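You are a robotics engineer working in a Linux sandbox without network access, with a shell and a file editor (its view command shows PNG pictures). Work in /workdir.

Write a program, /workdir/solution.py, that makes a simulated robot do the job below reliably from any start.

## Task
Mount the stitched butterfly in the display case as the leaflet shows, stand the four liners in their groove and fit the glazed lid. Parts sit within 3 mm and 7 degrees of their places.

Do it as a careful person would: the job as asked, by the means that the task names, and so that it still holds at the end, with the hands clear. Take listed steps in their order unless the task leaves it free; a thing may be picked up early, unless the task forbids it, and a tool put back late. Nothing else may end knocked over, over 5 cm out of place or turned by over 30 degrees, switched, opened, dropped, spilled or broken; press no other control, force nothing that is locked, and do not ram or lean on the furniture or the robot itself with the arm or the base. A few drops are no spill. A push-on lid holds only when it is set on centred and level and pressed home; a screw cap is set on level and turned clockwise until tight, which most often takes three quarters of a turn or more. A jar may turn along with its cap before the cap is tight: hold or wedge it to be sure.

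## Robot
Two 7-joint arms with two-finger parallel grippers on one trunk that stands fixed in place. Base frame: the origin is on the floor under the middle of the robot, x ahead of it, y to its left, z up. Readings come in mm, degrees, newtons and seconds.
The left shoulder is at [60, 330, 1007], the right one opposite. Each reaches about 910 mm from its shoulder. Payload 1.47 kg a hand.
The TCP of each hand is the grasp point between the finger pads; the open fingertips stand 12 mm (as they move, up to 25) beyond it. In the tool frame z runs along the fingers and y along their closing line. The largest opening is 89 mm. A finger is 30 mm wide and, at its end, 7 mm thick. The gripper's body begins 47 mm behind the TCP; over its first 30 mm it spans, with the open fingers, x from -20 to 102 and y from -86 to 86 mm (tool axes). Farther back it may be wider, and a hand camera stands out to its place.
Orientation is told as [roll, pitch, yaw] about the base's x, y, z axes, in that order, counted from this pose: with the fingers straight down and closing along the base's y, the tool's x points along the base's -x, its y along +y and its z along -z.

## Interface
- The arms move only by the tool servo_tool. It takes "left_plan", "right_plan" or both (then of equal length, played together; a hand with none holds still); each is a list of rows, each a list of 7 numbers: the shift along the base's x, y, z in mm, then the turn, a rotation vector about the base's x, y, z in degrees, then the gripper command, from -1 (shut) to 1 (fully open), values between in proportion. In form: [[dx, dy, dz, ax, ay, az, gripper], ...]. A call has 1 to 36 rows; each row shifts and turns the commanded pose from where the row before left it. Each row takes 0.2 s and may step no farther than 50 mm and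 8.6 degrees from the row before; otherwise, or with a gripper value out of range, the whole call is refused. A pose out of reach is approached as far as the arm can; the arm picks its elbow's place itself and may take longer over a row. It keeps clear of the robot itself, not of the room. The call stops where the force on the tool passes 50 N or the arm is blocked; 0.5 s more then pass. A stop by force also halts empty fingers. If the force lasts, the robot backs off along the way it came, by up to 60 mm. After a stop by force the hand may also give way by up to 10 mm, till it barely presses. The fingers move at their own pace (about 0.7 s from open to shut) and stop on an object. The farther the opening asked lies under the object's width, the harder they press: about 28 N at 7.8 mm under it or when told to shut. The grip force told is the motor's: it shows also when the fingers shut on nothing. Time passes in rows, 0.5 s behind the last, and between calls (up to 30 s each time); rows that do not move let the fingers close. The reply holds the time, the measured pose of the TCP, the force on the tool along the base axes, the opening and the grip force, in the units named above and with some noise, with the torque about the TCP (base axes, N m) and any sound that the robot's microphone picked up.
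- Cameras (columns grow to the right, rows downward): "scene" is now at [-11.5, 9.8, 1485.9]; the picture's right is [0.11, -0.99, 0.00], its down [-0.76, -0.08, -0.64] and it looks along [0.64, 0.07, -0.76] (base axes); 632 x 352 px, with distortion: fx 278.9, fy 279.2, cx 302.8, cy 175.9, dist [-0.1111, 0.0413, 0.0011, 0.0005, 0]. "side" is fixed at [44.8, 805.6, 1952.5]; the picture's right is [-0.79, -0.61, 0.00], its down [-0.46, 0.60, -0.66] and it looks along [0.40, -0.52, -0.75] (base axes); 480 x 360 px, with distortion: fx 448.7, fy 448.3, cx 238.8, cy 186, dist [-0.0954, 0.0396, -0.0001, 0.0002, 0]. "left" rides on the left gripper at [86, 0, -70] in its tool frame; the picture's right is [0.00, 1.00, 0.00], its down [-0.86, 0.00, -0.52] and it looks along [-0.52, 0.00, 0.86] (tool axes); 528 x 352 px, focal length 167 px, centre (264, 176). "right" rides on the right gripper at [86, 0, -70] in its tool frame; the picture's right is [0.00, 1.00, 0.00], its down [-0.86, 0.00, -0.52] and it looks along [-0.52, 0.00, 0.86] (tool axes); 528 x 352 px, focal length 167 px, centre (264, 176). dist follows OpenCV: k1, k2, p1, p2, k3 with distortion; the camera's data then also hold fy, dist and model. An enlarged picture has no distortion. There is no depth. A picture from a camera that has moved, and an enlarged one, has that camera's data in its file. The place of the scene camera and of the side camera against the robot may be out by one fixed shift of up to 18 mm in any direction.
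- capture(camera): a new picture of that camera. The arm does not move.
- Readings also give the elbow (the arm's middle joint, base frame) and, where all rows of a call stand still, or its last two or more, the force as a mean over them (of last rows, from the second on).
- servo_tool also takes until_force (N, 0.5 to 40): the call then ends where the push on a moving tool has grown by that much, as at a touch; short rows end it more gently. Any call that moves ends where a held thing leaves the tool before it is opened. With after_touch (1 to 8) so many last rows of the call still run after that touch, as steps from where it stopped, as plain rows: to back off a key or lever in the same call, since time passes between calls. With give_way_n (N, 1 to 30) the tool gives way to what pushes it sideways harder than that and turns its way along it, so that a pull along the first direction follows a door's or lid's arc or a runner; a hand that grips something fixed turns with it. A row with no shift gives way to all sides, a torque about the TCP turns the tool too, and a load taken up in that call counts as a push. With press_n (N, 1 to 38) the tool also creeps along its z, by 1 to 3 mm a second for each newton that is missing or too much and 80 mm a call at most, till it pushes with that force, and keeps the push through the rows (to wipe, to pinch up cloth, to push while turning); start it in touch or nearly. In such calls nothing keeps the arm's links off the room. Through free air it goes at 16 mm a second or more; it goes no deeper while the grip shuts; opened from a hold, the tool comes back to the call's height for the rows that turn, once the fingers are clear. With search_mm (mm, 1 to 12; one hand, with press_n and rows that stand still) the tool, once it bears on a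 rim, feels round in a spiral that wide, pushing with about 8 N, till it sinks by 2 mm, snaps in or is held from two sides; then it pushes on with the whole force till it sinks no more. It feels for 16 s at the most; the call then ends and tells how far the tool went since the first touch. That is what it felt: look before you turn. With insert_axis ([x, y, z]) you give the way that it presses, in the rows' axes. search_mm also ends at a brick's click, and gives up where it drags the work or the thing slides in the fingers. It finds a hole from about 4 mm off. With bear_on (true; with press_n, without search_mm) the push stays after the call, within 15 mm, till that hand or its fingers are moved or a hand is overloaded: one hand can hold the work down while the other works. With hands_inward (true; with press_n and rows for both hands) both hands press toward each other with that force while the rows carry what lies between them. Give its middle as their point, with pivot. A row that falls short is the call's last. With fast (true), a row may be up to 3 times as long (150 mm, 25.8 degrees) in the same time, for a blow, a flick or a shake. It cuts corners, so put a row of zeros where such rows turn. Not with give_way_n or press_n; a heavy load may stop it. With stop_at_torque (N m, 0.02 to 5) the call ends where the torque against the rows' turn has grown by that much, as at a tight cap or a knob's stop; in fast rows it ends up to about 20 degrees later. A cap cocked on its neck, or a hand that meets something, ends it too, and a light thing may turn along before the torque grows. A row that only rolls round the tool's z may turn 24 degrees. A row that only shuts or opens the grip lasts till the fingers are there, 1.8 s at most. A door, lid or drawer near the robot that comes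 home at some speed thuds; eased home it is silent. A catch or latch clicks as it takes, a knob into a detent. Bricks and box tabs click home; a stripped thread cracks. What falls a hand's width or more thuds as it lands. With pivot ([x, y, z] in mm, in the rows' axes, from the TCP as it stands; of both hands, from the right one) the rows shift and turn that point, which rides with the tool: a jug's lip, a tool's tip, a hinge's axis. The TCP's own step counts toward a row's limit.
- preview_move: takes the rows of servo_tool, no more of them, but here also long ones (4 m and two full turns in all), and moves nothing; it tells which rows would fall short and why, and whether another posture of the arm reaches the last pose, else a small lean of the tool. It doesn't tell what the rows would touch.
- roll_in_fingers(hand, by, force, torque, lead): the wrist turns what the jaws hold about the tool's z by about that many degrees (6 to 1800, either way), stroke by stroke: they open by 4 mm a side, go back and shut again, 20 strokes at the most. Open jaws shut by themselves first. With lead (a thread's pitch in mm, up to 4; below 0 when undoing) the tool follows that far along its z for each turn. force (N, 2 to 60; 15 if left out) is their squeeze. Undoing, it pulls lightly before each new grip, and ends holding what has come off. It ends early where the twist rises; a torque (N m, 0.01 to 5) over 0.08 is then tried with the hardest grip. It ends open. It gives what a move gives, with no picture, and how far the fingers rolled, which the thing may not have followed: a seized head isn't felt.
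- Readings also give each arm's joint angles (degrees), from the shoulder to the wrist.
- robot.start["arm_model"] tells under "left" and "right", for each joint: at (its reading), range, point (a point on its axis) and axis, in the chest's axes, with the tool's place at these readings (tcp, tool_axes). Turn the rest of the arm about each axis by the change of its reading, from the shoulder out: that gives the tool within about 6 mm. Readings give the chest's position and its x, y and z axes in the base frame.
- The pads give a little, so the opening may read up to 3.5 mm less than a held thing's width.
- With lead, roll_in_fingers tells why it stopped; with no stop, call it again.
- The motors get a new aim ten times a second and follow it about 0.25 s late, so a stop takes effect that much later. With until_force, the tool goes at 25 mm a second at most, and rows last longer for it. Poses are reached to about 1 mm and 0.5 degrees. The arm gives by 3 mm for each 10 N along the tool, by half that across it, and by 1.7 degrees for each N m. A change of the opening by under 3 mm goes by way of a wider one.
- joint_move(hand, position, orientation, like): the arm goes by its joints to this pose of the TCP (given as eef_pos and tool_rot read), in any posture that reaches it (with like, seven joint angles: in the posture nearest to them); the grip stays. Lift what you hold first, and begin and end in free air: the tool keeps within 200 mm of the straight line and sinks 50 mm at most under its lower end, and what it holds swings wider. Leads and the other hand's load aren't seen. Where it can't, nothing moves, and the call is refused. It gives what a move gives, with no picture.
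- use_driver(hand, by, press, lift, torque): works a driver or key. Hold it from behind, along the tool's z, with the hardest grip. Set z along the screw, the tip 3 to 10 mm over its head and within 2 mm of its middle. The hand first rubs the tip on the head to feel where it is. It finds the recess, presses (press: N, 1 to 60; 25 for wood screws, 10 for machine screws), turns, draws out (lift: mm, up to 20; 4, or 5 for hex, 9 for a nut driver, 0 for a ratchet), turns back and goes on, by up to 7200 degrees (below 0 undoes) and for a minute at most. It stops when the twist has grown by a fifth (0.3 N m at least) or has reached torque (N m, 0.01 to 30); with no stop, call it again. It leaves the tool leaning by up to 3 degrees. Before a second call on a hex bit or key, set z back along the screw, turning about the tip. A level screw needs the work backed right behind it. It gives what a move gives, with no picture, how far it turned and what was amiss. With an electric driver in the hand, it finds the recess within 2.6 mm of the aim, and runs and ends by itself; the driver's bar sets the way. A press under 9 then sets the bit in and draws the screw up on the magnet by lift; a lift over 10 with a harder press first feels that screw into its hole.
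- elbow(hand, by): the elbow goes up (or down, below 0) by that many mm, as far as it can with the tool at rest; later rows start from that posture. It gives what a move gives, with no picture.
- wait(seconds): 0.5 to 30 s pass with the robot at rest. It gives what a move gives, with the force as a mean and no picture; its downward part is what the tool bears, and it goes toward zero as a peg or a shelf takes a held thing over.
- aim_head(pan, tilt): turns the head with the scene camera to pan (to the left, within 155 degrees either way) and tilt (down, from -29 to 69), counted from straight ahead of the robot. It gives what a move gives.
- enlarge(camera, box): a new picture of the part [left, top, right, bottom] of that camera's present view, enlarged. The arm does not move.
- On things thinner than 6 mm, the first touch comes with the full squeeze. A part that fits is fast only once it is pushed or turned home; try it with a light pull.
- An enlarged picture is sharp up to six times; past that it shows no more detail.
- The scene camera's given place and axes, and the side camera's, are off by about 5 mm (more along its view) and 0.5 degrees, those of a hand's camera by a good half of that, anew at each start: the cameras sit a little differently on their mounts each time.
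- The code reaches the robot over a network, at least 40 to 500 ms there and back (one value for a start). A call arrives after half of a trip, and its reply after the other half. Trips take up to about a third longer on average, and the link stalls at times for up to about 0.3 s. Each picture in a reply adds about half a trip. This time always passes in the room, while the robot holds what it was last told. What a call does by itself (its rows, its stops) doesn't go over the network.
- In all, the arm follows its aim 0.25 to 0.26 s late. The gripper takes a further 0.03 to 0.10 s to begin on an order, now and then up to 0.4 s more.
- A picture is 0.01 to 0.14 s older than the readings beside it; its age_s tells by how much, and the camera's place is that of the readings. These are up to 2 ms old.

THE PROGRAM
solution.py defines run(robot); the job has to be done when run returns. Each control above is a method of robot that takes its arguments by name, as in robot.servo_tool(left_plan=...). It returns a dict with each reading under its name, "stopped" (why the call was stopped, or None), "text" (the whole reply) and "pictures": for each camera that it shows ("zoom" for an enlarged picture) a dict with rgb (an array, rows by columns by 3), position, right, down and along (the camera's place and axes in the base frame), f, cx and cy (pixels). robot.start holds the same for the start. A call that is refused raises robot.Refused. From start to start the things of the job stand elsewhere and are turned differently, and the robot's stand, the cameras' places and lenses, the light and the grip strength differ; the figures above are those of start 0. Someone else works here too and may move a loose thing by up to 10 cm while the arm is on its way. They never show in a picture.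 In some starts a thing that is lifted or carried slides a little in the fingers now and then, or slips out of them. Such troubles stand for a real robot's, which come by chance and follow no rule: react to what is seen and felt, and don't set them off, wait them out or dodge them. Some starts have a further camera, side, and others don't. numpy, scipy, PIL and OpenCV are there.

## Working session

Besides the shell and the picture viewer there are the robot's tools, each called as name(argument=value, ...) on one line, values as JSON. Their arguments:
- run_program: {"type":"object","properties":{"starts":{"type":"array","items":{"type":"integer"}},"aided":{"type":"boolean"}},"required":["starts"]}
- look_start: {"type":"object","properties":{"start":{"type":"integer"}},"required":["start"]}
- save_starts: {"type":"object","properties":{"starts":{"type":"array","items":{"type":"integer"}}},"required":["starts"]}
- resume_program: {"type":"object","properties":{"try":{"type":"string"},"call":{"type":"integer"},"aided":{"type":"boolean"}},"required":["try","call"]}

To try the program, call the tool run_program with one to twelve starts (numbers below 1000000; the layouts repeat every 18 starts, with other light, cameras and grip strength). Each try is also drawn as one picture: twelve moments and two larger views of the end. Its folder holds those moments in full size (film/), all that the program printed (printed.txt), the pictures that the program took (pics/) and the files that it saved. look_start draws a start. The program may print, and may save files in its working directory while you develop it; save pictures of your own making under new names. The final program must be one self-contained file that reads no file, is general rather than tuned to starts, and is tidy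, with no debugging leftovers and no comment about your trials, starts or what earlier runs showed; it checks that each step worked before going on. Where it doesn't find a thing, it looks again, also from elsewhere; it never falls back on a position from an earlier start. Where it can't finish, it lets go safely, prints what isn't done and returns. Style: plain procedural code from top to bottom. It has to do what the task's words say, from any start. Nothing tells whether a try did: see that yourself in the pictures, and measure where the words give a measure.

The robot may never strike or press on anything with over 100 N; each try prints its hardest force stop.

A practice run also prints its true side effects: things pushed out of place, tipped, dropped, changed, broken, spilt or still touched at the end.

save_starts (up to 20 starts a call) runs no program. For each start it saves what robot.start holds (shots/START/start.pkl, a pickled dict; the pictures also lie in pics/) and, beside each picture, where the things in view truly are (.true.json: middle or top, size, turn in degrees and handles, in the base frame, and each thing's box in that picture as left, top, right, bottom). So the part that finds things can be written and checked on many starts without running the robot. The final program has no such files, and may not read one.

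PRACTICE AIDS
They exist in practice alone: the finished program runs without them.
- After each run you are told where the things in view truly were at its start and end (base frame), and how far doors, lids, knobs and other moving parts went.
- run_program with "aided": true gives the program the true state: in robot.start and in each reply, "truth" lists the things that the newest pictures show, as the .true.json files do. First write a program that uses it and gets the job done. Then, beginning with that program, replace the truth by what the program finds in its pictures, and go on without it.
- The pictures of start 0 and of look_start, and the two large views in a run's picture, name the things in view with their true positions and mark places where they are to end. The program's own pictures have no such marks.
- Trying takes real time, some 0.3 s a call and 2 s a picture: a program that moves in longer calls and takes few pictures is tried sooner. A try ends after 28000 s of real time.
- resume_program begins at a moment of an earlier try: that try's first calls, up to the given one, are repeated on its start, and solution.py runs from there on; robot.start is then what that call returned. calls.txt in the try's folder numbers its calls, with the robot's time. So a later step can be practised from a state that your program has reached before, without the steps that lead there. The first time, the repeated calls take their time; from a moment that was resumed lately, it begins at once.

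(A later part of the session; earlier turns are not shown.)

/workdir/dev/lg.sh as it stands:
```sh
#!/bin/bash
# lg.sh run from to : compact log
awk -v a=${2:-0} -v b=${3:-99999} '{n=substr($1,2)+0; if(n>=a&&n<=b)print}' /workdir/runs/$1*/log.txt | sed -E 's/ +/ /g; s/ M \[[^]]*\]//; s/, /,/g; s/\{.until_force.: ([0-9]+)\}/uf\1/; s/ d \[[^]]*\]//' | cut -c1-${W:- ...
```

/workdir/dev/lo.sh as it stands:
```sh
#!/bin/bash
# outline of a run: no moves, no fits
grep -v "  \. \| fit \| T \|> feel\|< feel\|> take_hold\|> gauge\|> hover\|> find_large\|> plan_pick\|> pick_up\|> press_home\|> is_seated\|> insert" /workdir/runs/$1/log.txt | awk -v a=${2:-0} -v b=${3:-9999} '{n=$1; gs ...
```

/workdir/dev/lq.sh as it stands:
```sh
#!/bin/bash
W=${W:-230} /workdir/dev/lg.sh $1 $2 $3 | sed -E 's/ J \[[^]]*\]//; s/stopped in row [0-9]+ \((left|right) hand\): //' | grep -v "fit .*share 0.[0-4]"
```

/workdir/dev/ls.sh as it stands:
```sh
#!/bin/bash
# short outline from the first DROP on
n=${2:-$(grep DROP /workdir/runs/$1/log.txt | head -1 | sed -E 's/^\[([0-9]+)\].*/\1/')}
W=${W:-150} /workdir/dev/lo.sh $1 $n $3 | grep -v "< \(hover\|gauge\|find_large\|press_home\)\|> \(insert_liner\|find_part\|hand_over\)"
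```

run_program(starts=[302,303,304,305,306,307,309,311])

```text
start 302: the program ran to its end; ended at 841 s after 542 calls; force stops 0; side effects: none; picture: runs/026_start302/film.png
truly, at the start (base frame, mm): display case middle [725.0, 82.0, 756.0], turned -90.0 degrees; hind wing middle [543.0, 243.0, 755.0], turned -91.0 degrees; fore wing middle [716.0, 261.0, 753.0], turned 0.0 degrees; hind wing middle [545.0, 375.0, 755.0], turned -91.0 degrees; fore wing middle [637.0, 360.0, 759.0], turned -91.0 degrees; butterfly body middle [547.0, 309.0, 763.0], turned -91.0 degrees; long liner middle [612.0, 65.0, 763.0], turned -90.0 degrees; long liner middle [576.0, 65.0, 763.0], turned -90.0 degrees; short liner middle [540.0, 65.0, 763.0], turned -90.0 degrees; short liner middle [504.0, 65.0, 763.0], turned -90.0 degrees; glazed lid middle [594.0, -196.0, 754.0], turned -102.0 degrees; wing board middle [590.0, 309.0, 747.0], turned -91.0 degrees; liner block middle [558.0, 65.0, 747.0], turned -90.0 degrees
truly, at the end (base frame, mm): display case middle [724.0, 78.0, 756.0], turned -90.0 degrees; hind wing middle [704.0, 102.0, 755.0], turned -89.0 degrees; fore wing middle [748.0, 115.0, 759.0], turned -90.0 degrees; hind wing middle [704.0, 53.0, 755.0], turned -90.0 degrees; fore wing middle [748.0, 41.0, 759.0], turned -90.0 degrees; butterfly body middle [721.0, 78.0, 763.0], turned -90.0 degrees; long liner middle [791.0, 78.0, 763.0], turned 90.0 degrees; long liner middle [658.0, 78.0, 763.0], turned -90.0 degrees; short liner middle [724.0, 160.0, 763.0], turned 0.0 degrees; short liner middle [724.0, -4.0, 763.0], turned 0.0 degrees; glazed lid middle [725.0, 78.0, 786.0], turned -90.0 degrees; wing board middle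 [591.0, 308.0, 747.0], turned -91.0 degrees
calls 542 real 1593 sim 840.9 mounted 10

start 303: the program ran to its end; ended at 796 s after 472 calls; force stops 0; side effects: none; picture: runs/026_start303/film.png
truly, at the start (base frame, mm): display case middle [573.0, 121.0, 756.0], turned -88.0 degrees; hind wing middle [381.0, 274.0, 755.0], turned -88.0 degrees; fore wing middle [473.0, 292.0, 759.0], turned -88.0 degrees; hind wing middle [378.0, 406.0, 755.0], turned -88.0 degrees; fore wing middle [470.0, 394.0, 759.0], turned -88.0 degrees; butterfly body middle [568.0, 305.0, 757.0], turned 53.0 degrees; long liner middle [460.0, 113.0, 763.0], turned -90.0 degrees; long liner middle [424.0, 113.0, 763.0], turned -90.0 degrees; short liner middle [388.0, 113.0, 763.0], turned -90.0 degrees; short liner middle [352.0, 113.0, 763.0], turned -90.0 degrees; glazed lid middle [476.0, -174.0, 754.0], turned 88.0 degrees; liner block middle [406.0, 113.0, 747.0], turned -90.0 degrees; wing board middle [426.0, 342.0, 747.0], turned -88.0 degrees; lint roller middle [610.0, 610.0, 766.0], turned -85.0 degrees; embroidery hoop middle [654.0, 388.0, 744.0], turned -20.0 degrees; butterfly leaflet middle [780.0, 117.0, 873.0], turned -90.0 degrees
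truly, at the end (base frame, mm): display case middle [572.0, 121.0, 756.0], turned -88.0 degrees; hind wing middle [552.0, 145.0, 755.0], turned -88.0 degrees; fore wing middle [594.0, 158.0, 759.0], turned -89.0 degrees; hind wing middle [553.0, 96.0, 755.0], turned -89.0 degrees; fore wing middle [597.0, 85.0, 759.0], turned -88.0 degrees; butterfly body middle [569.0, 121.0, 763.0], turned -88.0 degrees; long liner middle [639.0, 123.0, 763.0], turned -88.0 degrees; long liner middle [506.0, 118.0, 763.0], turned -88.0 degrees; short liner middle [569.0, 202.0, 763.0], turned 2.0 degrees; short liner middle [575.0, 39.0, 763.0], turned 2.0 degrees; glazed lid middle [573.0, 121.0, 786.0], turned 92.0 degrees; wing board middle [426.0, 341.0, 747.0], turned -88.0 degrees; lint roller middle [610.0, 610.0, 766.0], turned -85.0 degrees; embroidery hoop middle [654.0, 388.0, 744.0], turned -20.0 degrees; liner block middle [410.0, 110.0, 747.0], turned -90.0 degrees; pattern sheet middle [640.0, -635.0, 740.0]
calls 472 real 1476 sim 796.3 mounted 10

start 304: the program ran to its end; ended at 979 s after 509 calls; force stops 0; side effects: none; picture: runs/026_start304/film.png
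truly, at the start (base frame, mm): display case middle [678.0, 19.0, 756.0], turned -91.0 degrees; hind wing middle [484.0, 209.0, 755.0], turned -92.0 degrees; fore wing middle [666.0, 169.0, 753.0], turned -27.0 degrees; hind wing middle [490.0, 341.0, 755.0], turned -92.0 degrees; fore wing middle [581.0, 322.0, 759.0], turned -92.0 degrees; butterfly body middle [490.0, 275.0, 763.0], turned -92.0 degrees; long liner middle [561.0, -49.0, 763.0], turned -93.0 degrees; long liner middle [525.0, -47.0, 763.0], turned -93.0 degrees; short liner middle [489.0, -44.0, 763.0], turned -93.0 degrees; short liner middle [453.0, -42.0, 763.0], turned -93.0 degrees; glazed lid middle [559.0, -323.0, 754.0], turned -178.0 degrees; wing board middle [533.0, 273.0, 747.0], turned -92.0 degrees; liner block middle [507.0, -46.0, 747.0], turned -93.0 degrees; embroidery hoop middle [754.0, 288.0, 744.0], turned -20.0 degrees; lint roller middle [710.0, 510.0, 766.0], turned -85.0 degrees
truly, at the end (base frame, mm): display case middle [676.0, 17.0, 756.0], turned -91.0 degrees; hind wing middle [657.0, 42.0, 755.0], turned -91.0 degrees; fore wing middle [701.0, 53.0, 759.0], turned -91.0 degrees; hind wing middle [656.0, -7.0, 755.0], turned -92.0 degrees; fore wing middle [699.0, -20.0, 759.0], turned -91.0 degrees; butterfly body middle [673.0, 18.0, 763.0], turned -91.0 degrees; long liner middle [743.0, 16.0, 763.0], turned -91.0 degrees; long liner middle [610.0, 19.0, 763.0], turned -91.0 degrees; short liner middle [678.0, 99.0, 763.0], turned -1.0 degrees; short liner middle [675.0, -64.0, 763.0], turned -2.0 degrees; glazed lid middle [677.0, 18.0, 786.0], turned -91.0 degrees; wing board middle [533.0, 273.0, 747.0], turned -92.0 degrees; lint roller middle [710.0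, 510.0, 766.0], turned -85.0 degrees
calls 509 real 1739 sim 979.1 mounted 10

start 305: the program ran to its end; ended at 799 s after 505 calls; force stops 0; side effects: none; picture: runs/026_start305/film.png
truly, at the start (base frame, mm): display case middle [580.0, 3.0, 756.0], turned -92.0 degrees; hind wing middle [392.0, 189.0, 755.0], turned -86.0 degrees; fore wing middle [483.0, 210.0, 759.0], turned -86.0 degrees; hind wing middle [383.0, 321.0, 755.0], turned -86.0 degrees; fore wing middle [476.0, 312.0, 759.0], turned -86.0 degrees; butterfly body middle [567.0, 249.0, 757.0], turned -130.0 degrees; long liner middle [466.0, 19.0, 763.0], turned -88.0 degrees; long liner middle [430.0, 18.0, 763.0], turned -88.0 degrees; short liner middle [394.0, 17.0, 763.0], turned -88.0 degrees; short liner middle [358.0, 16.0, 763.0], turned -88.0 degrees; glazed lid middle [440.0, -256.0, 754.0], turned 51.0 degrees; wing board middle [434.0, 258.0, 747.0], turned -86.0 degrees; liner block middle [412.0, 18.0, 747.0], turned -88.0 degrees; embroidery hoop middle [654.0, 288.0, 744.0], turned -20.0 degrees
truly, at the end (base frame, mm): display case middle [582.0, 9.0, 756.0], turned -88.0 degrees; hind wing middle [561.0, 32.0, 755.0], turned -87.0 degrees; fore wing middle [604.0, 46.0, 759.0], turned -88.0 degrees; hind wing middle [563.0, -17.0, 755.0], turned -88.0 degrees; fore wing middle [607.0, -27.0, 759.0], turned -87.0 degrees; butterfly body middle [579.0, 8.0, 763.0], turned -88.0 degrees; long liner middle [649.0, 11.0, 763.0], turned -88.0 degrees; long liner middle [516.0, 6.0, 763.0], turned -88.0 degrees; short liner middle [578.0, 90.0, 763.0], turned 3.0 degrees; short liner middle [585.0, -73.0, 763.0], turned 2.0 degrees;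 glazed lid middle [582.0, 9.0, 786.0], turned 92.0 degrees; wing board middle [434.0, 258.0, 747.0], turned -86.0 degrees; lint roller middle [610.0, 510.0, 766.0], turned -85.0 degrees; embroidery hoop middle [654.0, 288.0, 744.0], turned -20.0 degrees; sponge middle [700.0, 460.0, 756.0]
calls 505 real 1552 sim 799.2 mounted 10

start 306: the program ran to its end; ended at 891 s after 555 calls; force stops 0; side effects: none; picture: runs/026_start306/film.png
truly, at the start (base frame, mm): display case middle [782.0, 17.0, 756.0], turned -92.0 degrees; hind wing middle [571.0, 218.0, 755.0], turned -106.0 degrees; fore wing middle [664.0, 208.0, 759.0], turned -106.0 degrees; hind wing middle [607.0, 346.0, 755.0], turned -106.0 degrees; fore wing middle [692.0, 306.0, 759.0], turned -106.0 degrees; butterfly body middle [751.0, 273.0, 745.0], turned 165.0 degrees; long liner middle [663.0, 25.0, 763.0], turned -90.0 degrees; long liner middle [627.0, 25.0, 763.0], turned -90.0 degrees; short liner middle [591.0, 24.0, 763.0], turned -90.0 degrees; short liner middle [555.0, 24.0, 763.0], turned -90.0 degrees; glazed lid middle [633.0, -229.0, 754.0], turned -155.0 degrees; liner block middle [609.0, 25.0, 747.0], turned -90.0 degrees; wing board middle [634.0, 269.0, 747.0], turned -106.0 degrees
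truly, at the end (base frame, mm): display case middle [779.0, 13.0, 756.0], turned -92.0 degrees; hind wing middle [760.0, 38.0, 755.0], turned -92.0 degrees; fore wing middle [804.0, 49.0, 759.0], turned -92.0 degrees; hind wing middle [758.0, -11.0, 755.0], turned -92.0 degrees; fore wing middle [801.0, -24.0, 759.0], turned -92.0 degrees; butterfly body middle [776.0, 13.0, 763.0], turned -92.0 degrees; long liner middle [846.0, 11.0, 763.0], turned -92.0 degrees; long liner middle [712.0, 16.0, 763.0], turned -92.0 degrees; short liner middle [781.0, 95.0, 763.0], turned 178.0 degrees; short liner middle [775.0, -69.0, 763.0], turned -2.0 degrees; glazed lid middle [779.0, 14.0, 786.0], turned -92.0 degrees; wing board middle [634.0, 270.0, 747.0], turned -106.0 degrees
truly, parts that move: top drawer unit drawer slides from 0 (shut) to 455 (open) mm: 0 at the start, 0 to 0 on the way, 0 at the end
calls 555 real 1680 sim 891.2 mounted 10

start 307: the program ran to its end; ended at 797 s after 473 calls; force stops 1, the hardest at 50 N; side effects: none; picture: runs/026_start307/film.png
truly, at the start (base frame, mm): display case middle [737.0, -50.0, 756.0], turned -89.0 degrees; hind wing middle [540.0, 151.0, 755.0], turned -94.0 degrees; fore wing middle [633.0, 160.0, 759.0], turned -94.0 degrees; hind wing middle [548.0, 283.0, 755.0], turned -94.0 degrees; fore wing middle [639.0, 262.0, 759.0], turned -94.0 degrees; butterfly body middle [547.0, 217.0, 763.0], turned -94.0 degrees; long liner middle [613.0, -69.0, 763.0], turned -90.0 degrees; long liner middle [577.0, -69.0, 763.0], turned -90.0 degrees; short liner middle [541.0, -69.0, 763.0], turned -90.0 degrees; short liner middle [505.0, -69.0, 763.0], turned -90.0 degrees; glazed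 lid middle [617.0, -308.0, 754.0], turned 100.0 degrees; wing board middle [590.0, 214.0, 747.0], turned -94.0 degrees; liner block middle [559.0, -69.0, 747.0], turned -90.0 degrees; linen square middle [893.0, -473.0, 753.0]; wool pressing mat middle [890.0, -470.0, 746.0], turned -90.0 degrees
truly, at the end (base frame, mm): display case middle [737.0, -51.0, 756.0], turned -89.0 degrees; hind wing middle [717.0, -27.0, 755.0], turned -89.0 degrees; fore wing middle [760.0, -15.0, 759.0], turned -90.0 degrees; hind wing middle [718.0, -76.0, 755.0], turned -89.0 degrees; fore wing middle [761.0, -88.0, 759.0], turned -88.0 degrees; butterfly body middle [734.0, -51.0, 763.0], turned -89.0 degrees; long liner middle [804.0, -51.0, 763.0], turned -89.0 degrees; long liner middle [670.0, -52.0, 763.0], turned -89.0 degrees; short liner middle [735.0, 30.0, 763.0], turned 1.0 degrees; short liner middle [738.0, -133.0, 763.0], turned 1.0 degrees; glazed lid middle [737.0, -51.0, 786.0], turned 91.0 degrees; wing board middle [590.0, 214.0, 747.0], turned -94.0 degrees
truly, parts that move: top drawer unit drawer slides from 0 (shut) to 455 (open) mm: 0 at the start, 0 to 0 on the way, 0 at the end
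calls 473 real 1508 sim 797.2 mounted 10

start 309: the program ran to its end; ended at 927 s after 559 calls; force stops 0; side effects: none; picture: runs/026_start309/film.png
truly, at the start (base frame, mm): display case middle [731.0, -27.0, 756.0], turned -90.0 degrees; hind wing middle [538.0, 122.0, 755.0], turned -83.0 degrees; fore wing middle [628.0, 148.0, 759.0], turned -83.0 degrees; hind wing middle [523.0, 254.0, 755.0], turned -83.0 degrees; fore wing middle [616.0, 249.0, 759.0], turned -83.0 degrees; butterfly body middle [534.0, 188.0, 763.0], turned -83.0 degrees; long liner middle [608.0, -50.0, 763.0], turned -97.0 degrees; long liner middle [572.0, -46.0, 763.0], turned -97.0 degrees; short liner middle [536.0, -41.0, 763.0], turned -97.0 degrees; short liner middle [501.0, -36.0, 763.0], turned -97.0 degrees; glazed lid middle [599.0, -339.0, 754.0], turned -109.0 degrees; wing board middle [576.0, 193.0, 747.0], turned -83.0 degrees; liner block middle [554.0, -43.0, 747.0], turned -97.0 degrees; embroidery hoop middle [804.0, 238.0, 744.0], turned -20.0 degrees; lint roller middle [760.0, 460.0, 766.0], turned -85.0 degrees
truly, at the end (base frame, mm): display case middle [732.0, -29.0, 756.0], turned -91.0 degrees; hind wing middle [713.0, -4.0, 755.0], turned -91.0 degrees; fore wing middle [756.0, 7.0, 759.0], turned -91.0 degrees; hind wing middle [712.0, -53.0, 755.0], turned -91.0 degrees; fore wing middle [755.0, -66.0, 759.0], turned -91.0 degrees; butterfly body middle [729.0, -29.0, 763.0], turned -91.0 degrees; long liner middle [799.0, -30.0, 763.0], turned -91.0 degrees; long liner middle [665.0, -27.0, 763.0], turned -91.0 degrees; short liner middle [733.0, 53.0, 763.0], turned -1.0 degrees; short liner middle [730.0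, -111.0, 763.0], turned 179.0 degrees; glazed lid middle [733.0, -28.0, 786.0], turned -91.0 degrees; wing board middle [576.0, 193.0, 747.0], turned -83.0 degrees
calls 559 real 1741 sim 927.1 mounted 10

start 311: the program ran to its end; ended at 887 s after 561 calls; force stops 0; side effects: none; picture: runs/026_start311/film.png
truly, at the start (base frame, mm): display case middle [623.0, -95.0, 756.0], turned -90.0 degrees; hind wing middle [416.0, 78.0, 755.0], turned -88.0 degrees; fore wing middle [507.0, 96.0, 759.0], turned -88.0 degrees; hind wing middle [412.0, 210.0, 755.0], turned -88.0 degrees; fore wing middle [504.0, 198.0, 759.0], turned -88.0 degrees; butterfly body middle [417.0, 144.0, 763.0], turned -88.0 degrees; long liner middle [511.0, -79.0, 763.0], turned -92.0 degrees; long liner middle [475.0, -78.0, 763.0], turned -92.0 degrees; short liner middle [439.0, -77.0, 763.0], turned -92.0 degrees; short liner middle [403.0, -76.0, 763.0], turned -92.0 degrees; glazed lid middle [476.0, -320.0, 754.0], turned -17.0 degrees; wing board middle [460.0, 145.0, 747.0], turned -88.0 degrees; liner block middle [457.0, -78.0, 747.0], turned -92.0 degrees; embroidery hoop middle [704.0, 188.0, 744.0], turned -20.0 degrees; lint roller middle [660.0, 410.0, 766.0], turned -85.0 degrees
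truly, at the end (base frame, mm): display case middle [622.0, -98.0, 756.0], turned -90.0 degrees; hind wing middle [602.0, -73.0, 755.0], turned -90.0 degrees; fore wing middle [646.0, -61.0, 759.0], turned -91.0 degrees; hind wing middle [602.0, -122.0, 755.0], turned -90.0 degrees; fore wing middle [645.0, -134.0, 759.0], turned -90.0 degrees; butterfly body middle [619.0, -98.0, 763.0], turned -90.0 degrees; long liner middle [689.0, -98.0, 763.0], turned -90.0 degrees; long liner middle [555.0, -97.0, 763.0], turned 90.0 degrees; short liner middle [622.0, -16.0, 763.0], turned 0.0 degrees; short liner middle [622.0, -180.0, 763.0], turned 0.0 degrees; glazed lid middle [623.0, -98.0, 786.0], turned -90.0 degrees; lint roller middle [660.0, 410.0, 766.0], turned -85.0 degrees; wing board middle [460.0, 145.0, 747.0], turned -88.0 degrees
calls 561 real 1718 sim 887.1 mounted 10
```

```bash
cd /workdir/runs; ls 026_start307 | grep -v "^look\|^ov\|^state"; for r in 026_*; do echo "== $r: $(grep -c '> mount' $r/log.txt) mounts; $(grep -c '> pick_up' $r/log.txt) picks; setdown $(grep -c '> set_down' $r/log.txt); False: $(grep -E '< .* False' $r/log.txt | sed -E 's/ +/ /g' | cut -c1-32 | tr '\n' ';') None: $(grep -E '< (hover|gauge) None' $r/log.txt | sed -E 's/ +/ /g'| tr '\n' ';')"; done; grep -n "passed its limit" 026_start307/log.txt | cut -c1-400
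```

```text
calls.txt
film
film.png
log.txt
pics
printed.txt
solution.py
== 026_start302: 10 mounts; 12 picks; setdown 2; False: [122] < insert False ;[322] < insert False ; None: [122] < hover None ;[322] < hover None ;[322] < gauge None ;
== 026_start303: 10 mounts; 10 picks; setdown 0; False:  None: 
== 026_start304: 10 mounts; 12 picks; setdown 2; False: [49] < take_hold False ;[306] < insert False ; None: [306] < hover None ;[306] < gauge None ;
== 026_start305: 10 mounts; 10 picks; setdown 0; False: [282] < insert_liner False ;[367] < is_seated False [-1.66 -; None: 
== 026_start306: 10 mounts; 13 picks; setdown 2; False: [237] < take_hold False ;[396] < insert False ; None: [396] < hover None ;[396] < gauge None ;
== 026_start307: 10 mounts; 10 picks; setdown 0; False:  None: 
== 026_start309: 10 mounts; 13 picks; setdown 2; False: [291] < insert False ;[424] < insert False ;[495] < take_hold False ; None: [291] < hover None ;[291] < gauge None ;[424] < hover None ;[424] < gauge None ;
== 026_start311: 10 mounts; 11 picks; setdown 1; False: [233] < is_seated False [-0.54 -;[236] < is_seated False [-0.16 -;[239] < is_seated False [-0.18 0;[242] < is_seated False [ 0.12 0;[252] < is_seated False [-0.4 -0;[255] < is_seated False [-0.21 -;[258] < is_seated False [-0.02 0;[261] < is_seated False [ 0.13 0;[342] < insert_liner False ;[353] < insert_liner False ;[365] < insert_liner False ;[377] < insert_liner False ;[378] < insert False ; None: 
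368:[230]     . l 5 [0. 0. 0.] g1 {'press_n': 12, 'search_mm': 2} (561.4,-78.2,796.8|-88.8,0.3) F [0.1, -0.5, 1.0] M [0.01, 0.01, 0.02] w 9.9 25.4 J [32, 46, 9, 79, -8, 56, 45] stops so far: 1, the hardest at 50 N stopped in row 5 (left hand): the force on the tool passed its limit at 50 N (the readings are from after the stop); the commanded pose is now the measured one
```

```bash
cd /workdir/dev; echo 307; W=250 ./lq.sh 026_start307 224 238 | head -40; echo; echo 311; ./ls.sh 026_start311 200 400 | cut -c1-150
```

```text
307
[224] . l 3 [ 0.5 1.9 -0.4] g1 (560.5,-77.4,804.8|-88.8,0.4) F [1.0,0.1,0.0] w 9.9 24.9
[225] . l 3 [-0.5 -0.5 -0.2] g1 (559.4,-77.0,804.9|-89.3,0.3) F [-0.1,0.2,0.0] w 9.9 25.0
[226] . l 3 [ 0.6 -0.9 -0.3] g1 (560.5,-78.2,804.8|-88.8,0.4) F [-0.5,0.5,0.1] w 9.9 24.8
[227] . l 3 [-0.5 0.3 -0.2] g1 (559.7,-77.0,804.5|-89.3,0.4) F [-0.5,0.2,-0.5] w 9.9 25.1
[228] . l 3 [ 0.3 -0.9 0.1] g1 (560.2,-79.3,804.3|-88.8,0.3) F [-0.6,0.2,-0.3] w 9.9 24.7
[229] . l 7 [ 0. 0. -9.2] g1 uf20 (561.0,-79.6,800.9|-88.8,0.3) F [-2.7,3.0,9.1] w 9.9 24.7
[230] . l 5 [0. 0. 0.] g1 {'press_n': 12,'search_mm': 2} (561.4,-78.2,796.8|-88.8,0.3) F [0.1,-0.5,1.0] w 9.9 25.4 stops so far: 1,the hardest at 50 N the force on the tool passed its limit at 50 
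[230] < insert True 
[231] . l 3 [0. 0. 0.] g15 (561.5,-78.1,797.0|-88.8,0.3) F [0.8,-0.5,0.5] w 14.8 0.0 stops so far: 1,the hardest at 50 N
[232] . l 5 [ 0. 0. 35.] g15 (561.6,-78.1,831.7|-88.8,0.3) F [-0.8,0.1,0.4] w 15.2 0.0 stops so far: 1,the hardest at 50 N
[232] > press_home body left
[232] > feel left (560.4,-78.0,779.8|-88.8,0.0) 15 9
[233] . l 2 [ -1.2 0.1 -16.3] g0 (560.2,-77.6,815.2|-88.8,0.1) F [-0.5,-0.1,0.3] w 0.0 19.6 stops so far: 1,the hardest at 50 N
[234] . l 15 [ 0.2 -0.4 -27.3] g0 uf15 (561.4,-79.1,804.6|-88.9,0.2) F [0.4,0.0,1.6] w 0.0 20.0 stops so far: 1,the hardest at 50 N TOUCH
[234] < feel 0.50 
[235] . l 3 [ 0. 0. 35.] g0 (559.2,-77.8,838.8|-88.8,0.1) F [-0.2,-0.9,-0.3] w 0.0 19.9 stops so far: 1,the hardest at 50 N
[235] < press_home True 
[235] > is_seated body left
[236] fit case [236] (562.1,-78.4,739.8|-89.0,0.0) share 0.99
[238] fit case [238] (562.0,-78.3,739.8|-89.0,0.0) share 0.98
[238] < is_seated True [-0.5 -0.27 0. 0. 0.43 0. ]
[238] > look_over
[238] > find_large case left [556.69 -76.33 739.8 ]

311
[200] < pick_up [left,(0.0,0.8,-47.6|0.0,0.0)] 
[218] < insert True 
[226] < is_seated True [-1.73 -1.43 0.04 0.05 3.94 0.9 ]
[226] > look_over
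[233] < is_seated False [-0.54 -0.31 1.35 -6.49 0.73 -0.16]
[236] < is_seated False [-0.16 -0.07 1.15 -5.78 0.01 0.21]
[239] < is_seated False [-0.18 0.14 2.81 1.3 6.92 -0.93]
[242] < is_seated False [ 0.12 0.14 2.78 1.07 -6.89 0.33]
[245] < is_seated True [ 0.16 -0.19 0. 0. -0.46 0.53]
[252] < is_seated False [-0.4 -0.36 1.38 -7.09 0.37 -0.09]
[255] < is_seated False [-0.21 -0.34 1.31 -6.75 0.1 0.12]
[258] < is_seated False [-0.02 0.22 2.88 1.28 6.61 -0.87]
[261] < is_seated False [ 0.13 0.11 2.58 0.82 -6.88 0.3 ]
[280] < is_seated True [-0.07 0.32 0.57 0.42 -0.72 -0.12]
[283] < is_seated True [-0.25 -0.19 0.21 -0.25 -0.08 -0. ]
[286] < is_seated True [ 0.56 -0.24 1.24 0.18 -0.47 -0.7 ]
[289] < is_seated True [-0.46 -0.48 1.28 -0.3 0.27 0.01]
[292] < is_seated True [-0.96 -0.05 0. -0. 1.6 0.22]
[292] > mount far liner
[301] < take_hold True 
[303] < pick_up [right,(0.0,0.8,-52.5|-90.0,0.0)] 
[315] < insert_liner True 
[315] < insert True 
[323] < is_seated True [0.05 0.45 0. 0. 0. 0.24]
[323] > mount near liner
[330] < take_hold True 
[332] < pick_up [right,(0.0,0.2,-53.2|-90.0,0.0)] 
[342] < insert_liner False 
[353] < insert_liner False 
[365] < insert_liner False 
[377] < insert_liner False 
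[378] < insert False 
[379] > set_down near liner right (0.0,0.2,-53.2|-90.0,0.0)
[387] > find_loose_liner near liner
[393] < find_loose_liner (475.1,-324.5,749.0|87.9,3.3) 
[393] < plan_pick [right,[[(0.0,0.0,52.7|-90.0,0.0),6]]] 
[397] < take_hold True 
[400] < pick_up [right,(0.0,0.5,-52.8|90.0,0.0)] 
```

```bash
cd /workdir/dev; for a in "302 115 150" "302 316 360" "304 40 70" "304 300 345" "306 230 260" "306 390 430" "309 285 330" "309 420 520"; do set -- $a; echo "== $1"; ./ls.sh 026_start$1 $2 $3 | cut -c1-140; done; grep -h "left the\|thud" /workdir/runs/026_*/log.txt | sed -E 's/J \[[^]]*\]//' | cut -c1-300
```

```text
== 302
[118] < take_hold True 
[120] < pick_up [left,(1.7,-4.9,-35.1|8.5,0.0)] 
[122] < insert False 
[123] > set_down left hind wing left (1.7,-4.9,-35.1|8.5,0.0)
[130] > recognise_wing left hind wing (541.1,182.4,739.8|-45.0,0.0)
[140] < recognise_wing [left hind wing,(539.3,175.8,759.1|-30.9,179.8)] 
[140] < plan_pick [right,[[(1.4,-0.0,-20.0|0.0,180.0),5.00],[(-0.9,5.2,35.8|-8.5,0.0),35]]] 
[148] < take_hold True 
== 302
[318] < take_hold True 
[320] < pick_up [right,(0.0,-0.4,-53.8|-90.0,0.0)] 
[322] < insert False 
[323] > set_down far liner right (0.0,-0.4,-53.8|-90.0,0.0)
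[328] > find_loose_liner far liner
[334] < find_loose_liner (627.9,-39.4,771.8|90.9,0.2) 
[334] < plan_pick [right,[[(0.0,0.0,52.7|90.0,0.0),6]]] 
[340] < take_hold True 
[343] < pick_up [right,(0.0,-0.0,-52.6|-90.0,0.0)] 
[356] < insert_liner True 
[356] < insert True 
== 304
[42] < take_hold True 
[47] > slide case [right] [[(-50.0,-75.0,46.8|90.0,0.0),10],[(-50.0,-75.0,46.8|-90.0,0.0),10],[(0.0,-75.0,46.8|90.0,0.0),10]] [(667.6,-54.0,
[49] < take_hold False 
[57] < take_hold True 
[62] > calibrate left case
== 304
[302] < take_hold True 
[304] < pick_up [right,(0.0,-0.0,-52.0|-90.0,0.0)] 
[306] < insert False 
[307] > set_down near liner right (0.0,-0.0,-52.0|-90.0,0.0)
[312] > find_loose_liner near liner
[318] < find_loose_liner (521.4,-276.6,745.0|86.5,1.1) 
[318] < plan_pick [right,[[(0.0,0.0,52.7|-90.0,0.0),6]]] 
[324] < take_hold True 
[326] > set_down near liner right (0.0,0.1,-52.2|90.0,0.0)
[329] < pick_up [None,None] 
[329] > find_loose_liner near liner
[335] < find_loose_liner (521.3,-276.4,746.1|-93.5,0.5) 
[335] < plan_pick [right,[[(0.0,0.0,52.7|90.0,0.0),6]]] 
[339] < take_hold True 
[342] < pick_up [right,(0.0,0.3,-53.5|-90.0,0.0)] 
== 306
[230] < identify_body [body,(734.6,274.4,744.4|164.7,87.5)] 
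[230] < plan_pick [left,[[(18.9,-2.5,32.0|90.0,90.0),55.30],[(0.0,-0.0,-8.7|0.0,180.0),8],[(0.0,0.0,48.3|0.0,0.0),10]]] 
[237] < take_hold False 
[237] < pick_up [None,None] 
[239] > identify_body (760.0,272.7,739.8|-105.0,0.0) pic
[243] < identify_body [body,(734.8,278.2,745.1|165.9,87.3)] 
[243] < plan_pick [left,[[(22.2,-34.1,28.0|0.0,90.0),9.80],[(0.0,-0.0,-8.7|0.0,180.0),8],[(0.0,0.0,48.3|0.0,0.0),10]]] 
[248] < take_hold True 
== 306
[391] < take_hold True 
[393] < pick_up [right,(0.0,0.3,-52.8|90.0,0.0)] 
[396] < insert False 
[397] > set_down left liner right (0.0,0.3,-52.8|90.0,0.0)
[405] > find_loose_liner left liner
[411] < find_loose_liner (586.3,-212.6,749.2|90.8,9.0) 
[411] < plan_pick [right,[[(0.0,0.0,52.7|-90.0,0.0),6]]] 
[415] < take_hold True 
[418] < pick_up [right,(0.0,0.3,-53.1|90.0,0.0)] 
== 309
[287] < take_hold True 
[289] < pick_up [right,(0.0,-0.5,-53.0|-90.0,0.0)] 
[291] < insert False 
[292] > set_down near liner right (0.0,-0.5,-53.0|-90.0,0.0)
[297] > find_loose_liner near liner
== 309
[420] < take_hold True 
[422] < pick_up [right,(0.0,0.6,-53.4|90.0,0.0)] 
[424] < insert False 
[425] > set_down right liner right (0.0,0.6,-53.4|90.0,0.0)
[430] > find_loose_liner right liner
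[436] < find_loose_liner (506.4,-249.0,754.8|92.6,8.6) 
[436] < plan_pick [right,[[(0.0,0.0,52.7|-90.0,0.0),6]]] 
[441] < take_hold True 
[444] < pick_up [right,(0.0,0.0,-51.9|90.0,0.0)] 
[458] < insert_liner True 
[458] < insert True 
[466] < is_seated True [-0.02 0.23 0. 0. 0. -0.32]
[466] > look_over
[477] < is_seated True [ 0.22 0.46 1.06 0.82 -0.97 0.13]
[480] < is_seated True [-0.16 0.05 0.66 0.29 0.5 0.27]
[483] < is_seated True [ 0.12 -0.05 0.98 0.6 -0.3 -0.42]
[486] < is_seated True [-0.46 -0.25 1.31 0.23 0.21 -0.48]
[489] < is_seated True [-0.88 0.14 -0.02 -0.01 2.04 -0.02]
[489] > mount lid
[495] < take_hold False 
[495] < pick_up [None,None] 
[495] > find_loose_lid
[501] < find_loose_lid (603.1,-614.4,739.7|-110.0,0.1) 
[501] < plan_pick [right,[[(0.0,-75.5,41.8|90.0,0.0),9]]] 
[507] < take_hold True 
[510] < pick_up [right,(75.5,-0.1,-41.9|-90.0,0.0)] 
[519] < insert True 
[121]      . l 13 [  -5.9 -163.6   19.6] g26  (547.4,147.4,824.2|-99.3,0.4) F [0.5, -0.5, 0.0] M [0.1, -0.06, 0.02] w 25.6 0.1  stopped in row 9 (left hand): the held thing left the tool; the commanded pose is now the measured one
[321]       . r 15 [ 22.5 210.7  21.6] g0  (636.2,48.6,842.7|-0.0,0.2) F [-1.2, -0.9, -0.8] M [-0.02, -0.02, 0.0] w 0.0 18.8  stopped in row 15 (right hand): the held thing left the tool; the commanded pose is now the measured one
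[305]       . r 16 [-15.5 224.6  21.6] g0  (515.8,-209.1,840.4|-3.2,0.7) F [-1.0, 2.3, -0.2] M [-0.19, -0.04, -0.02] w 0.0 17.9  stopped in row 7 (right hand): the held thing left the tool; the commanded pose is now the measured one
[325]     . r 5 [ 0.  0. 14.] g0  (521.5,-276.5,811.3|-3.5,1.2) F [-0.1, -0.7, -1.3] M [0.0, -0.04, 0.01] w 0.0 17.9  stopped in row 5 (right hand): the held thing left the tool; the commanded pose is now the measured one
[290]       . r 16 [-66.7 225.2  21.3] g0  (515.1,-81.9,843.6|-1.8,0.6) F [-0.7, 2.1, 0.2] M [-0.17, -0.1, 0.0] w 0.1 21.2  stopped in row 14 (right hand): the held thing left the tool; the commanded pose is now the measured one
[423]       . r 17 [ 75.2 120.9  21.5] g0  (535.1,-207.7,842.4|-143.4,0.2) F [-0.2, -1.4, 0.8] M [0.02, -0.01, -0.02] w 0.2 22.3  stopped in row 10 (right hand): the held thing left the tool; the commanded pose is now the measured one
```

```bash
cd /workdir/dev; W=210 ./lq.sh 026_start311 206 226 | grep -v "fit " | head -40; echo; W=210 ./lq.sh 026_start311 330 380 | grep -v "fit case" | head -80
```

```text
[206] < hover (0.0,0.8,-47.6|0.0,0.0) [ 0. 0.78 -47.61 0. 0. 0. ]
[207] . l 10 [ 0. 0. -20.] g1 uf8 (523.2,-103.6,802.2|-89.8,0.4) F [-0.8,1.2,-0.8] w 10.1 27.6 TOUCH
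[208] . l 1 [0. 0. 0.] g1 (523.4,-103.8,802.2|-89.8,0.4) F [0.2,-0.4,0.4] w 10.1 28.1
[210] . l 1 [0. 0. 3.] g1 (523.0,-103.1,804.6|-89.8,0.4) F [-0.4,-0.2,0.0] w 10.1 27.7
[210] < gauge (0.0,0.8,-48.2|-0.0,0.4) [ 0. 0.78 -48.2 0. -0.4 -0. ]
[211] . l 4 [12.9 -0.7 -0.4] g1 (536.4,-103.3,804.0|-89.8,0.4) F [0.7,-0.4,0.4] w 10.1 27.2
[212] . l 3 [-0.5 -0.5 0.2] g1 (535.6,-104.3,804.8|-90.3,0.4) F [-1.3,0.6,0.0] w 10.1 27.9
[213] . l 3 [ 0.3 0.5 -0.6] g1 (535.7,-103.2,803.9|-89.8,0.3) F [-0.1,-0.1,0.0] w 10.1 27.9
[214] . l 3 [ 0.2 -0.6 0.3] g1 (535.6,-104.3,803.8|-89.8,0.4) F [0.8,0.5,0.3] w 10.1 27.9
[215] . l 3 [0.3 0.5 0.4] g1 (536.3,-103.7,804.8|-89.8,0.3) F [-0.2,-0.3,-0.1] w 10.1 28.0
[216] . l 3 [-0.4 -0.1 -0.6] g1 (536.3,-103.6,803.7|-89.8,0.4) F [0.3,-0.5,0.1] w 10.1 28.4
[217] . l 7 [ 0. 0. -9.] g1 uf20 (536.2,-104.7,800.4|-90.3,0.4) F [-2.8,2.4,8.2] w 10.1 28.2
[218] . l 5 [0. 0. 0.] g1 {'press_n': 12,'search_mm': 2} (533.2,-104.0,795.0|-90.1,1.2) F [-1.4,-0.1,1.6] w 10.1 28.1 it sank and bears again,or is held f
[218] < insert True 
[219] . l 3 [0. 0. 0.] g15 (533.4,-104.1,795.5|-90.1,1.2) F [0.1,0.1,1.4] w 14.9 0.1
[220] . l 5 [ 0. 0. 35.] g15 (533.8,-104.2,829.6|-90.1,1.2) F [-0.7,-0.4,-0.2] w 14.9 0.1
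[220] > press_home body left
[220] > feel left (536.7,-103.5,780.0|-90.1,0.0) 15 9
[221] . l 2 [ 2.9 0.7 -14. ] g0 (536.8,-102.9,816.0|-90.1,0.2) F [0.1,-0.3,1.4] w 0.0 22.4
[222] . l 15 [ -0.1 -0.6 -27.9] g0 uf15 (537.7,-104.4,804.8|-90.1,0.6) F [0.0,-1.0,1.7] w 0.0 22.6 TOUCH
[222] < feel 0.50 
[223] . l 3 [ 0. 0. 35.] g0 (536.7,-102.9,839.5|-90.1,0.2) F [0.9,0.4,0.9] w 0.0 22.6
[223] < press_home True 
[223] > is_seated body left
[226] < is_seated True [-1.73 -1.43 0.04 0.05 3.94 0.9 ]
[226] > look_over
[226] > find_large case left [ 533.25 -103.07 740. ]

[330] . r 3 [0. 0. 0.] g0 (475.7,-321.8,797.7|-1.5,0.2) F [0.4,0.0,0.2] w 6.0 27.4
[330] < take_hold True 
[331] . r 5 [ 0. 0. 14.] g0 (475.0,-321.7,812.3|-1.5,0.2) F [-0.2,0.6,0.2] w 6.0 27.4
[332] . r 1 [0. 0. 0.] g0 (474.9,-321.7,812.1|-1.5,0.2) F [-0.2,0.9,-1.2] w 6.0 26.9
[332] < pick_up [right,(0.0,0.2,-53.2|-90.0,0.0)] 
[332] > insert near liner right (0.0,0.2,-53.2|-90.0,0.0)
[332] > gauge near liner right (0.0,0.2,-53.2|-90.0,0.0) (0.0,-75.0,32.0|0.0,0.0)
[332] > hover near liner right (0.0,0.2,-53.2|-90.0,0.0) (0.0,-75.0,32.0|0.0,0.0)
[333] . r 15 [-10.1 213.5 21.1] g0 (465.1,-108.6,833.2|-0.6,0.1) F [0.2,-0.7,0.6] w 6.0 27.2
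[334] . r 1 [0. 0. 0.] g0 (465.1,-108.5,833.2|-0.6,0.1) F [0.2,0.7,0.2] w 6.0 27.3
[335] < hover (-0.0,0.2,-53.2|-90.0,0.0) [ -0. 0.16 -53.2 -0. -0. -90. ]
[336] . r 10 [ 0. 0. -20.] g0 uf8 (465.6,-107.8,824.7|-0.6,0.1) F [0.2,-1.3,0.4] w 6.0 27.4 TOUCH
[337] . r 1 [0. 0. 0.] g0 (465.6,-107.7,824.7|-0.6,0.1) F [1.2,-0.6,0.5] w 6.0 27.5
[340] . r 1 [0. 0. 3.] g0 (465.6,-108.9,827.8|-0.6,0.2) F [0.4,-0.2,0.5] w 6.0 28.0
[340] < gauge (0.5,6.7,-52.7|-90.4,0.1) [ 0.5 6.66 -52.69 -0. 0.16 -90.4 ]
[340] > insert_liner near liner right (0.5,6.7,-52.7|-90.4,0.1) 0
[341] . r 4 [ 9.1 -6.5 2.1] g0 (474.4,-115.4,829.0|-0.1,2.4) F [0.3,-0.2,-0.9] w 6.0 27.2
[342] . r 18 [ -1.9 -1.4 -19.3] g0 uf5 (474.9,-114.8,826.1|0.1,1.7) F [0.5,-1.0,1.3] w 6.0 27.8 TOUCH
[342] < insert_liner False 
[343] . r 1 [0. 0. 6.6] g0 (474.2,-114.4,831.3|0.1,2.2) F [0.5,-0.1,0.3] w 6.0 27.0
[343] > gauge near liner right (0.5,6.7,-52.7|-90.4,0.1) (0.0,-75.0,32.0|0.0,0.0)
[343] > hover near liner right (0.5,6.7,-52.7|-90.4,0.1) (0.0,-75.0,32.0|0.0,0.0)
[344] . r 4 [-9.3 -1.2 1.4] g0 (464.8,-115.1,832.8|0.2,0.1) F [0.1,-0.9,0.6] w 6.0 27.1
[345] . r 1 [0. 0. 0.] g0 (464.8,-115.4,832.5|0.1,0.1) F [-0.1,-0.3,-0.4] w 6.0 27.3
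[346] < hover (0.5,6.7,-52.7|-90.4,0.1) [ 0.5 6.66 -52.69 -0. 0.16 -90.4 ]
[347] . r 10 [ 0. 0. -20.] g0 uf8 (465.9,-115.0,824.4|0.2,0.5) F [-0.5,-0.9,0.1] w 6.0 26.9 TOUCH
[348] . r 1 [0. 0. 0.] g0 (465.0,-115.0,825.0|0.2,0.2) F [0.2,-0.3,2.2] w 6.0 26.7
[351] . r 1 [0. 0. 3.] g0 (465.3,-115.5,827.2|0.3,0.0) F [-0.3,0.1,0.1] w 6.0 26.9
[351] < gauge (0.4,4.7,-53.0|-90.4,0.2) [ 0.36 4.66 -53.02 -0.24 -0.08 -90.42]
[351] > insert_liner near liner right (0.4,4.7,-53.0|-90.4,0.2) 1
[352] . r 4 [9.5 1.9 3.1] g0 (475.2,-113.3,830.5|-0.1,2.5) F [-0.5,-0.6,-1.1] w 6.0 27.1
[353] . r 19 [ -2.6 -1.8 -20.5] g0 uf6 (475.2,-113.5,814.6|-0.1,0.5) F [0.5,-0.4,0.4] w 6.0 26.8 TOUCH
[353] < insert_liner False 
[354] . r 2 [ 0. 0. 18.4] g0 (475.5,-112.9,832.7|-0.1,0.5) F [0.7,0.3,-0.7] w 6.0 27.3
[354] > gauge near liner right (0.4,4.7,-53.0|-90.4,0.2) (0.0,-75.0,32.0|0.0,0.0)
[354] > hover near liner right (0.4,4.7,-53.0|-90.4,0.2) (0.0,-75.0,32.0|0.0,0.0)
[355] . r 4 [-10.5 -0.9 0.3] g0 (464.9,-113.8,832.9|-0.1,0.3) F [-0.1,0.4,0.8] w 6.0 27.3
[356] . r 1 [0. 0. 0.] g0 (464.9,-113.8,833.0|-0.1,0.3) F [-0.3,-0.1,-0.3] w 6.0 27.3
[357] < hover (0.4,4.7,-53.0|-90.4,0.2) [ 0.36 4.66 -53.02 -0.24 -0.08 -90.42]
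[358] . r 10 [ 0. 0. -20.] g0 uf8 (464.9,-114.7,822.8|-0.1,0.5) F [0.5,0.2,1.4] w 6.0 27.2 TOUCH
[359] . r 1 [0. 0. 0.] g0 (465.0,-113.2,823.3|-0.0,0.2) F [0.1,-0.5,0.3] w 6.0 27.0
[362] . r 1 [0. 0. 3.] g0 (464.4,-114.3,825.5|-0.1,0.1) F [0.3,-0.5,0.7] w 6.0 26.6
[362] < gauge (0.3,4.3,-51.3|-90.3,0.2) [ 0.34 4.27 -51.31 -0.24 0.08 -90.31]
[362] > insert_liner near liner right (0.3,4.3,-51.3|-90.3,0.2) 2
[363] . r 4 [10.2 2.2 3.1] g0 (475.1,-111.4,828.0|-0.1,2.5) F [-0.8,-0.2,-0.4] w 6.0 27.4
[364] . r 3 [-0.5 -0.7 0.6] g0 (475.0,-112.5,828.7|-0.6,2.5) F [0.6,-0.8,-0.4] w 6.0 27.0
[365] . r 19 [ -2.6 -1.1 -20.4] g0 uf7 (475.5,-112.7,812.4|-0.1,0.5) F [-1.7,0.8,2.3] w 6.0 26.9 TOUCH
[365] < insert_liner False 
[366] . r 2 [ 0. 0. 18.9] g0 (475.2,-114.2,829.3|-0.0,0.6) F [0.9,0.1,-0.5] w 6.0 26.9
[366] > gauge near liner right (0.3,4.3,-51.3|-90.3,0.2) (0.0,-75.0,32.0|0.0,0.0)
[366] > hover near liner right (0.3,4.3,-51.3|-90.3,0.2) (0.0,-75.0,32.0|0.0,0.0)
[367] . r 4 [-10.3 1.9 2. ] g0 (465.6,-111.9,830.9|-0.5,0.3) F [-0.7,-0.1,-0.6] w 6.0 27.0
[368] . r 1 [0. 0. 0.] g0 (465.6,-111.9,831.0|-0.5,0.3) F [0.2,-0.5,-0.1] w 6.0 27.1
[369] < hover (0.3,4.3,-51.3|-90.3,0.2) [ 0.34 4.27 -51.31 -0.24 0.08 -90.31]
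[370] . r 3 [-0.6 -0.9 0.3] g0 (465.4,-113.0,831.2|-0.5,0.4) F [-1.3,0.1,-0.7] w 6.0 27.0
[371] . r 10 [ 0. 0. -20.] g0 uf8 (465.7,-113.0,820.6|-0.6,0.4) F [1.1,-0.9,0.7] w 6.0 27.0 TOUCH
[372] . r 1 [0. 0. 0.] g0 (465.6,-113.1,820.6|-0.5,0.4) F [0.3,-0.1,0.4] w 6.0 27.1
[375] . r 1 [0. 0. 3.] g0 (465.1,-112.2,823.6|-0.5,0.5) F [0.5,-0.7,-0.1] w 6.0 26.9
[375] < gauge (0.4,5.4,-48.6|-90.0,0.4) [ 0.38 5.37 -48.6 -0.31 0.31 -89.96]
[375] > insert_liner near liner right (0.4,5.4,-48.6|-90.0,0.4) 3
[376] . r 4 [9.3 0.5 2.2] g0 (474.7,-111.3,825.3|-1.0,2.3) F [0.0,0.0,0.3] w 6.0 27.0
[377] . r 18 [ -2.5 -2. -19.7] g0 uf8 (474.3,-112.4,810.6|-0.8,0.8) F [0.0,-0.9,0.6] w 6.0 27.2 TOUCH
[377] < insert_liner False 
[378] . r 2 [ 0. 0. 18.] g0 (474.3,-112.7,828.0|-0.8,0.8) F [0.0,-0.2,-0.1] w 6.0 27.3
[378] < insert False 
[379] . r 2 [ 0. 0. 20.] g0 (474.5,-112.1,847.8|-0.8,0.7) F [0.2,-0.2,0.0] w 6.0 26.8
[379] > set_down near liner right (0.0,0.2,-53.2|-90.0,0.0)
[380] . r 1 [0. 0. 0.] g0 (474.8,-111.9,847.8|-0.8,0.8) F [0.0,0.3,-0.1] w 6.0 27.0
```

```bash
cd /workdir/runs; grep -c search_mm 021_*/log.txt 024_*/log.txt 026_*/log.txt | tr '\n' ' '; cd ../dev;  W=230 ./lq.sh 026_start306 391 404 | head -30
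```

```text
021_start108/log.txt:2 021_start120/log.txt:4 021_start122/log.txt:2 021_start124/log.txt:2 024_start201/log.txt:2 024_start205/log.txt:4 024_start210/log.txt:0 024_start213/log.txt:2 026_start302/log.txt:0 026_start303/log.txt:1 026_start304/log.txt:1 026_start305/log.txt:1 026_start306/log.txt:2 026_start307/log.txt:4 026_start309/log.txt:1 026_start311/log.txt:2 [391] . r 3 [0. 0. 0.] g0 (591.4,-209.5,797.1|-179.5,0.5) F [0.8,-0.4,0.8] w 6.0 26.8
[391] < take_hold True 
[392] . r 5 [ 0. 0. 14.] g0 (592.0,-209.2,810.5|-179.5,0.5) F [0.2,-0.4,-1.1] w 6.0 27.2
[393] . r 1 [0. 0. 0.] g0 (592.0,-209.1,810.6|-179.5,0.5) F [-0.4,-0.5,-0.8] w 6.0 26.8
[393] < pick_up [right,(0.0,0.3,-52.8|90.0,0.0)] 
[393] > insert left liner right (0.0,0.3,-52.8|90.0,0.0)
[393] > gauge left liner right (0.0,0.3,-52.8|90.0,0.0) (-90.0,0.0,32.0|90.0,0.0)
[393] > hover left liner right (0.0,0.3,-52.8|90.0,0.0) (-90.0,0.0,32.0|90.0,0.0)
[394] . r 20 [ 7.7 303.6 22. ] g0 (600.0,94.7,832.3|-91.9,0.4) F [0.2,-0.3,0.4] w 6.0 27.1
[395] . r 1 [0. 0. 0.] g0 (600.0,94.5,832.3|-91.9,0.4) F [0.7,0.0,0.3] w 6.0 27.2
[396] fit case [396] (596.5,4.1,739.8|-92.3,0.0) share 0.52
[396] fit case [396] (596.3,12.7,739.8|-92.6,0.0) share 0.50
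[396] < hover None 
[396] < gauge None 
[396] < insert False 
[397] . r 2 [ 0. 0. 20.] g0 (599.7,95.3,852.8|-91.9,0.3) F [-0.6,0.6,-0.4] w 6.0 27.2
[397] > set_down left liner right (0.0,0.3,-52.8|90.0,0.0)
[398] . r 1 [0. 0. 0.] g0 (600.0,95.1,852.8|-91.9,0.4) F [0.3,0.1,0.2] w 6.0 27.5
[399] . r 2 [0. 0. 0.] g0 (599.7,95.0,853.0|-91.9,0.1) F [0.1,0.5,0.3] w 6.0 27.1
[400] . r 17 [ -8.5 -305.3 -10.4] g0 (591.8,-210.7,841.5|-179.0,0.2) F [0.5,0.3,0.3] w 6.0 27.4
[401] . r 13 [ 0. 0. -52.] g0 uf4 (591.0,-211.0,805.8|-179.0,0.2) F [-0.4,0.1,0.1] w 6.0 26.9 TOUCH
[402] . r 3 [0. 0. 0.] g14 (591.2,-211.0,805.8|-179.0,0.2) F [-0.4,0.0,-0.9] w 14.1 0.1
[403] . r 6 [ 0.1 -0.2 45. ] g14 (592.2,-211.1,850.8|-179.0,0.2) F [-0.2,1.1,0.2] w 14.1 0.0
[403] > find_large case right [591.86 8.05 739.8 ]
[404] . r 15 [-75.8 216.3 65.8] g89 (515.8,4.0,916.6|-89.8,17.9) F [-0.2,0.0,-0.1] w 88.8 0.1
```

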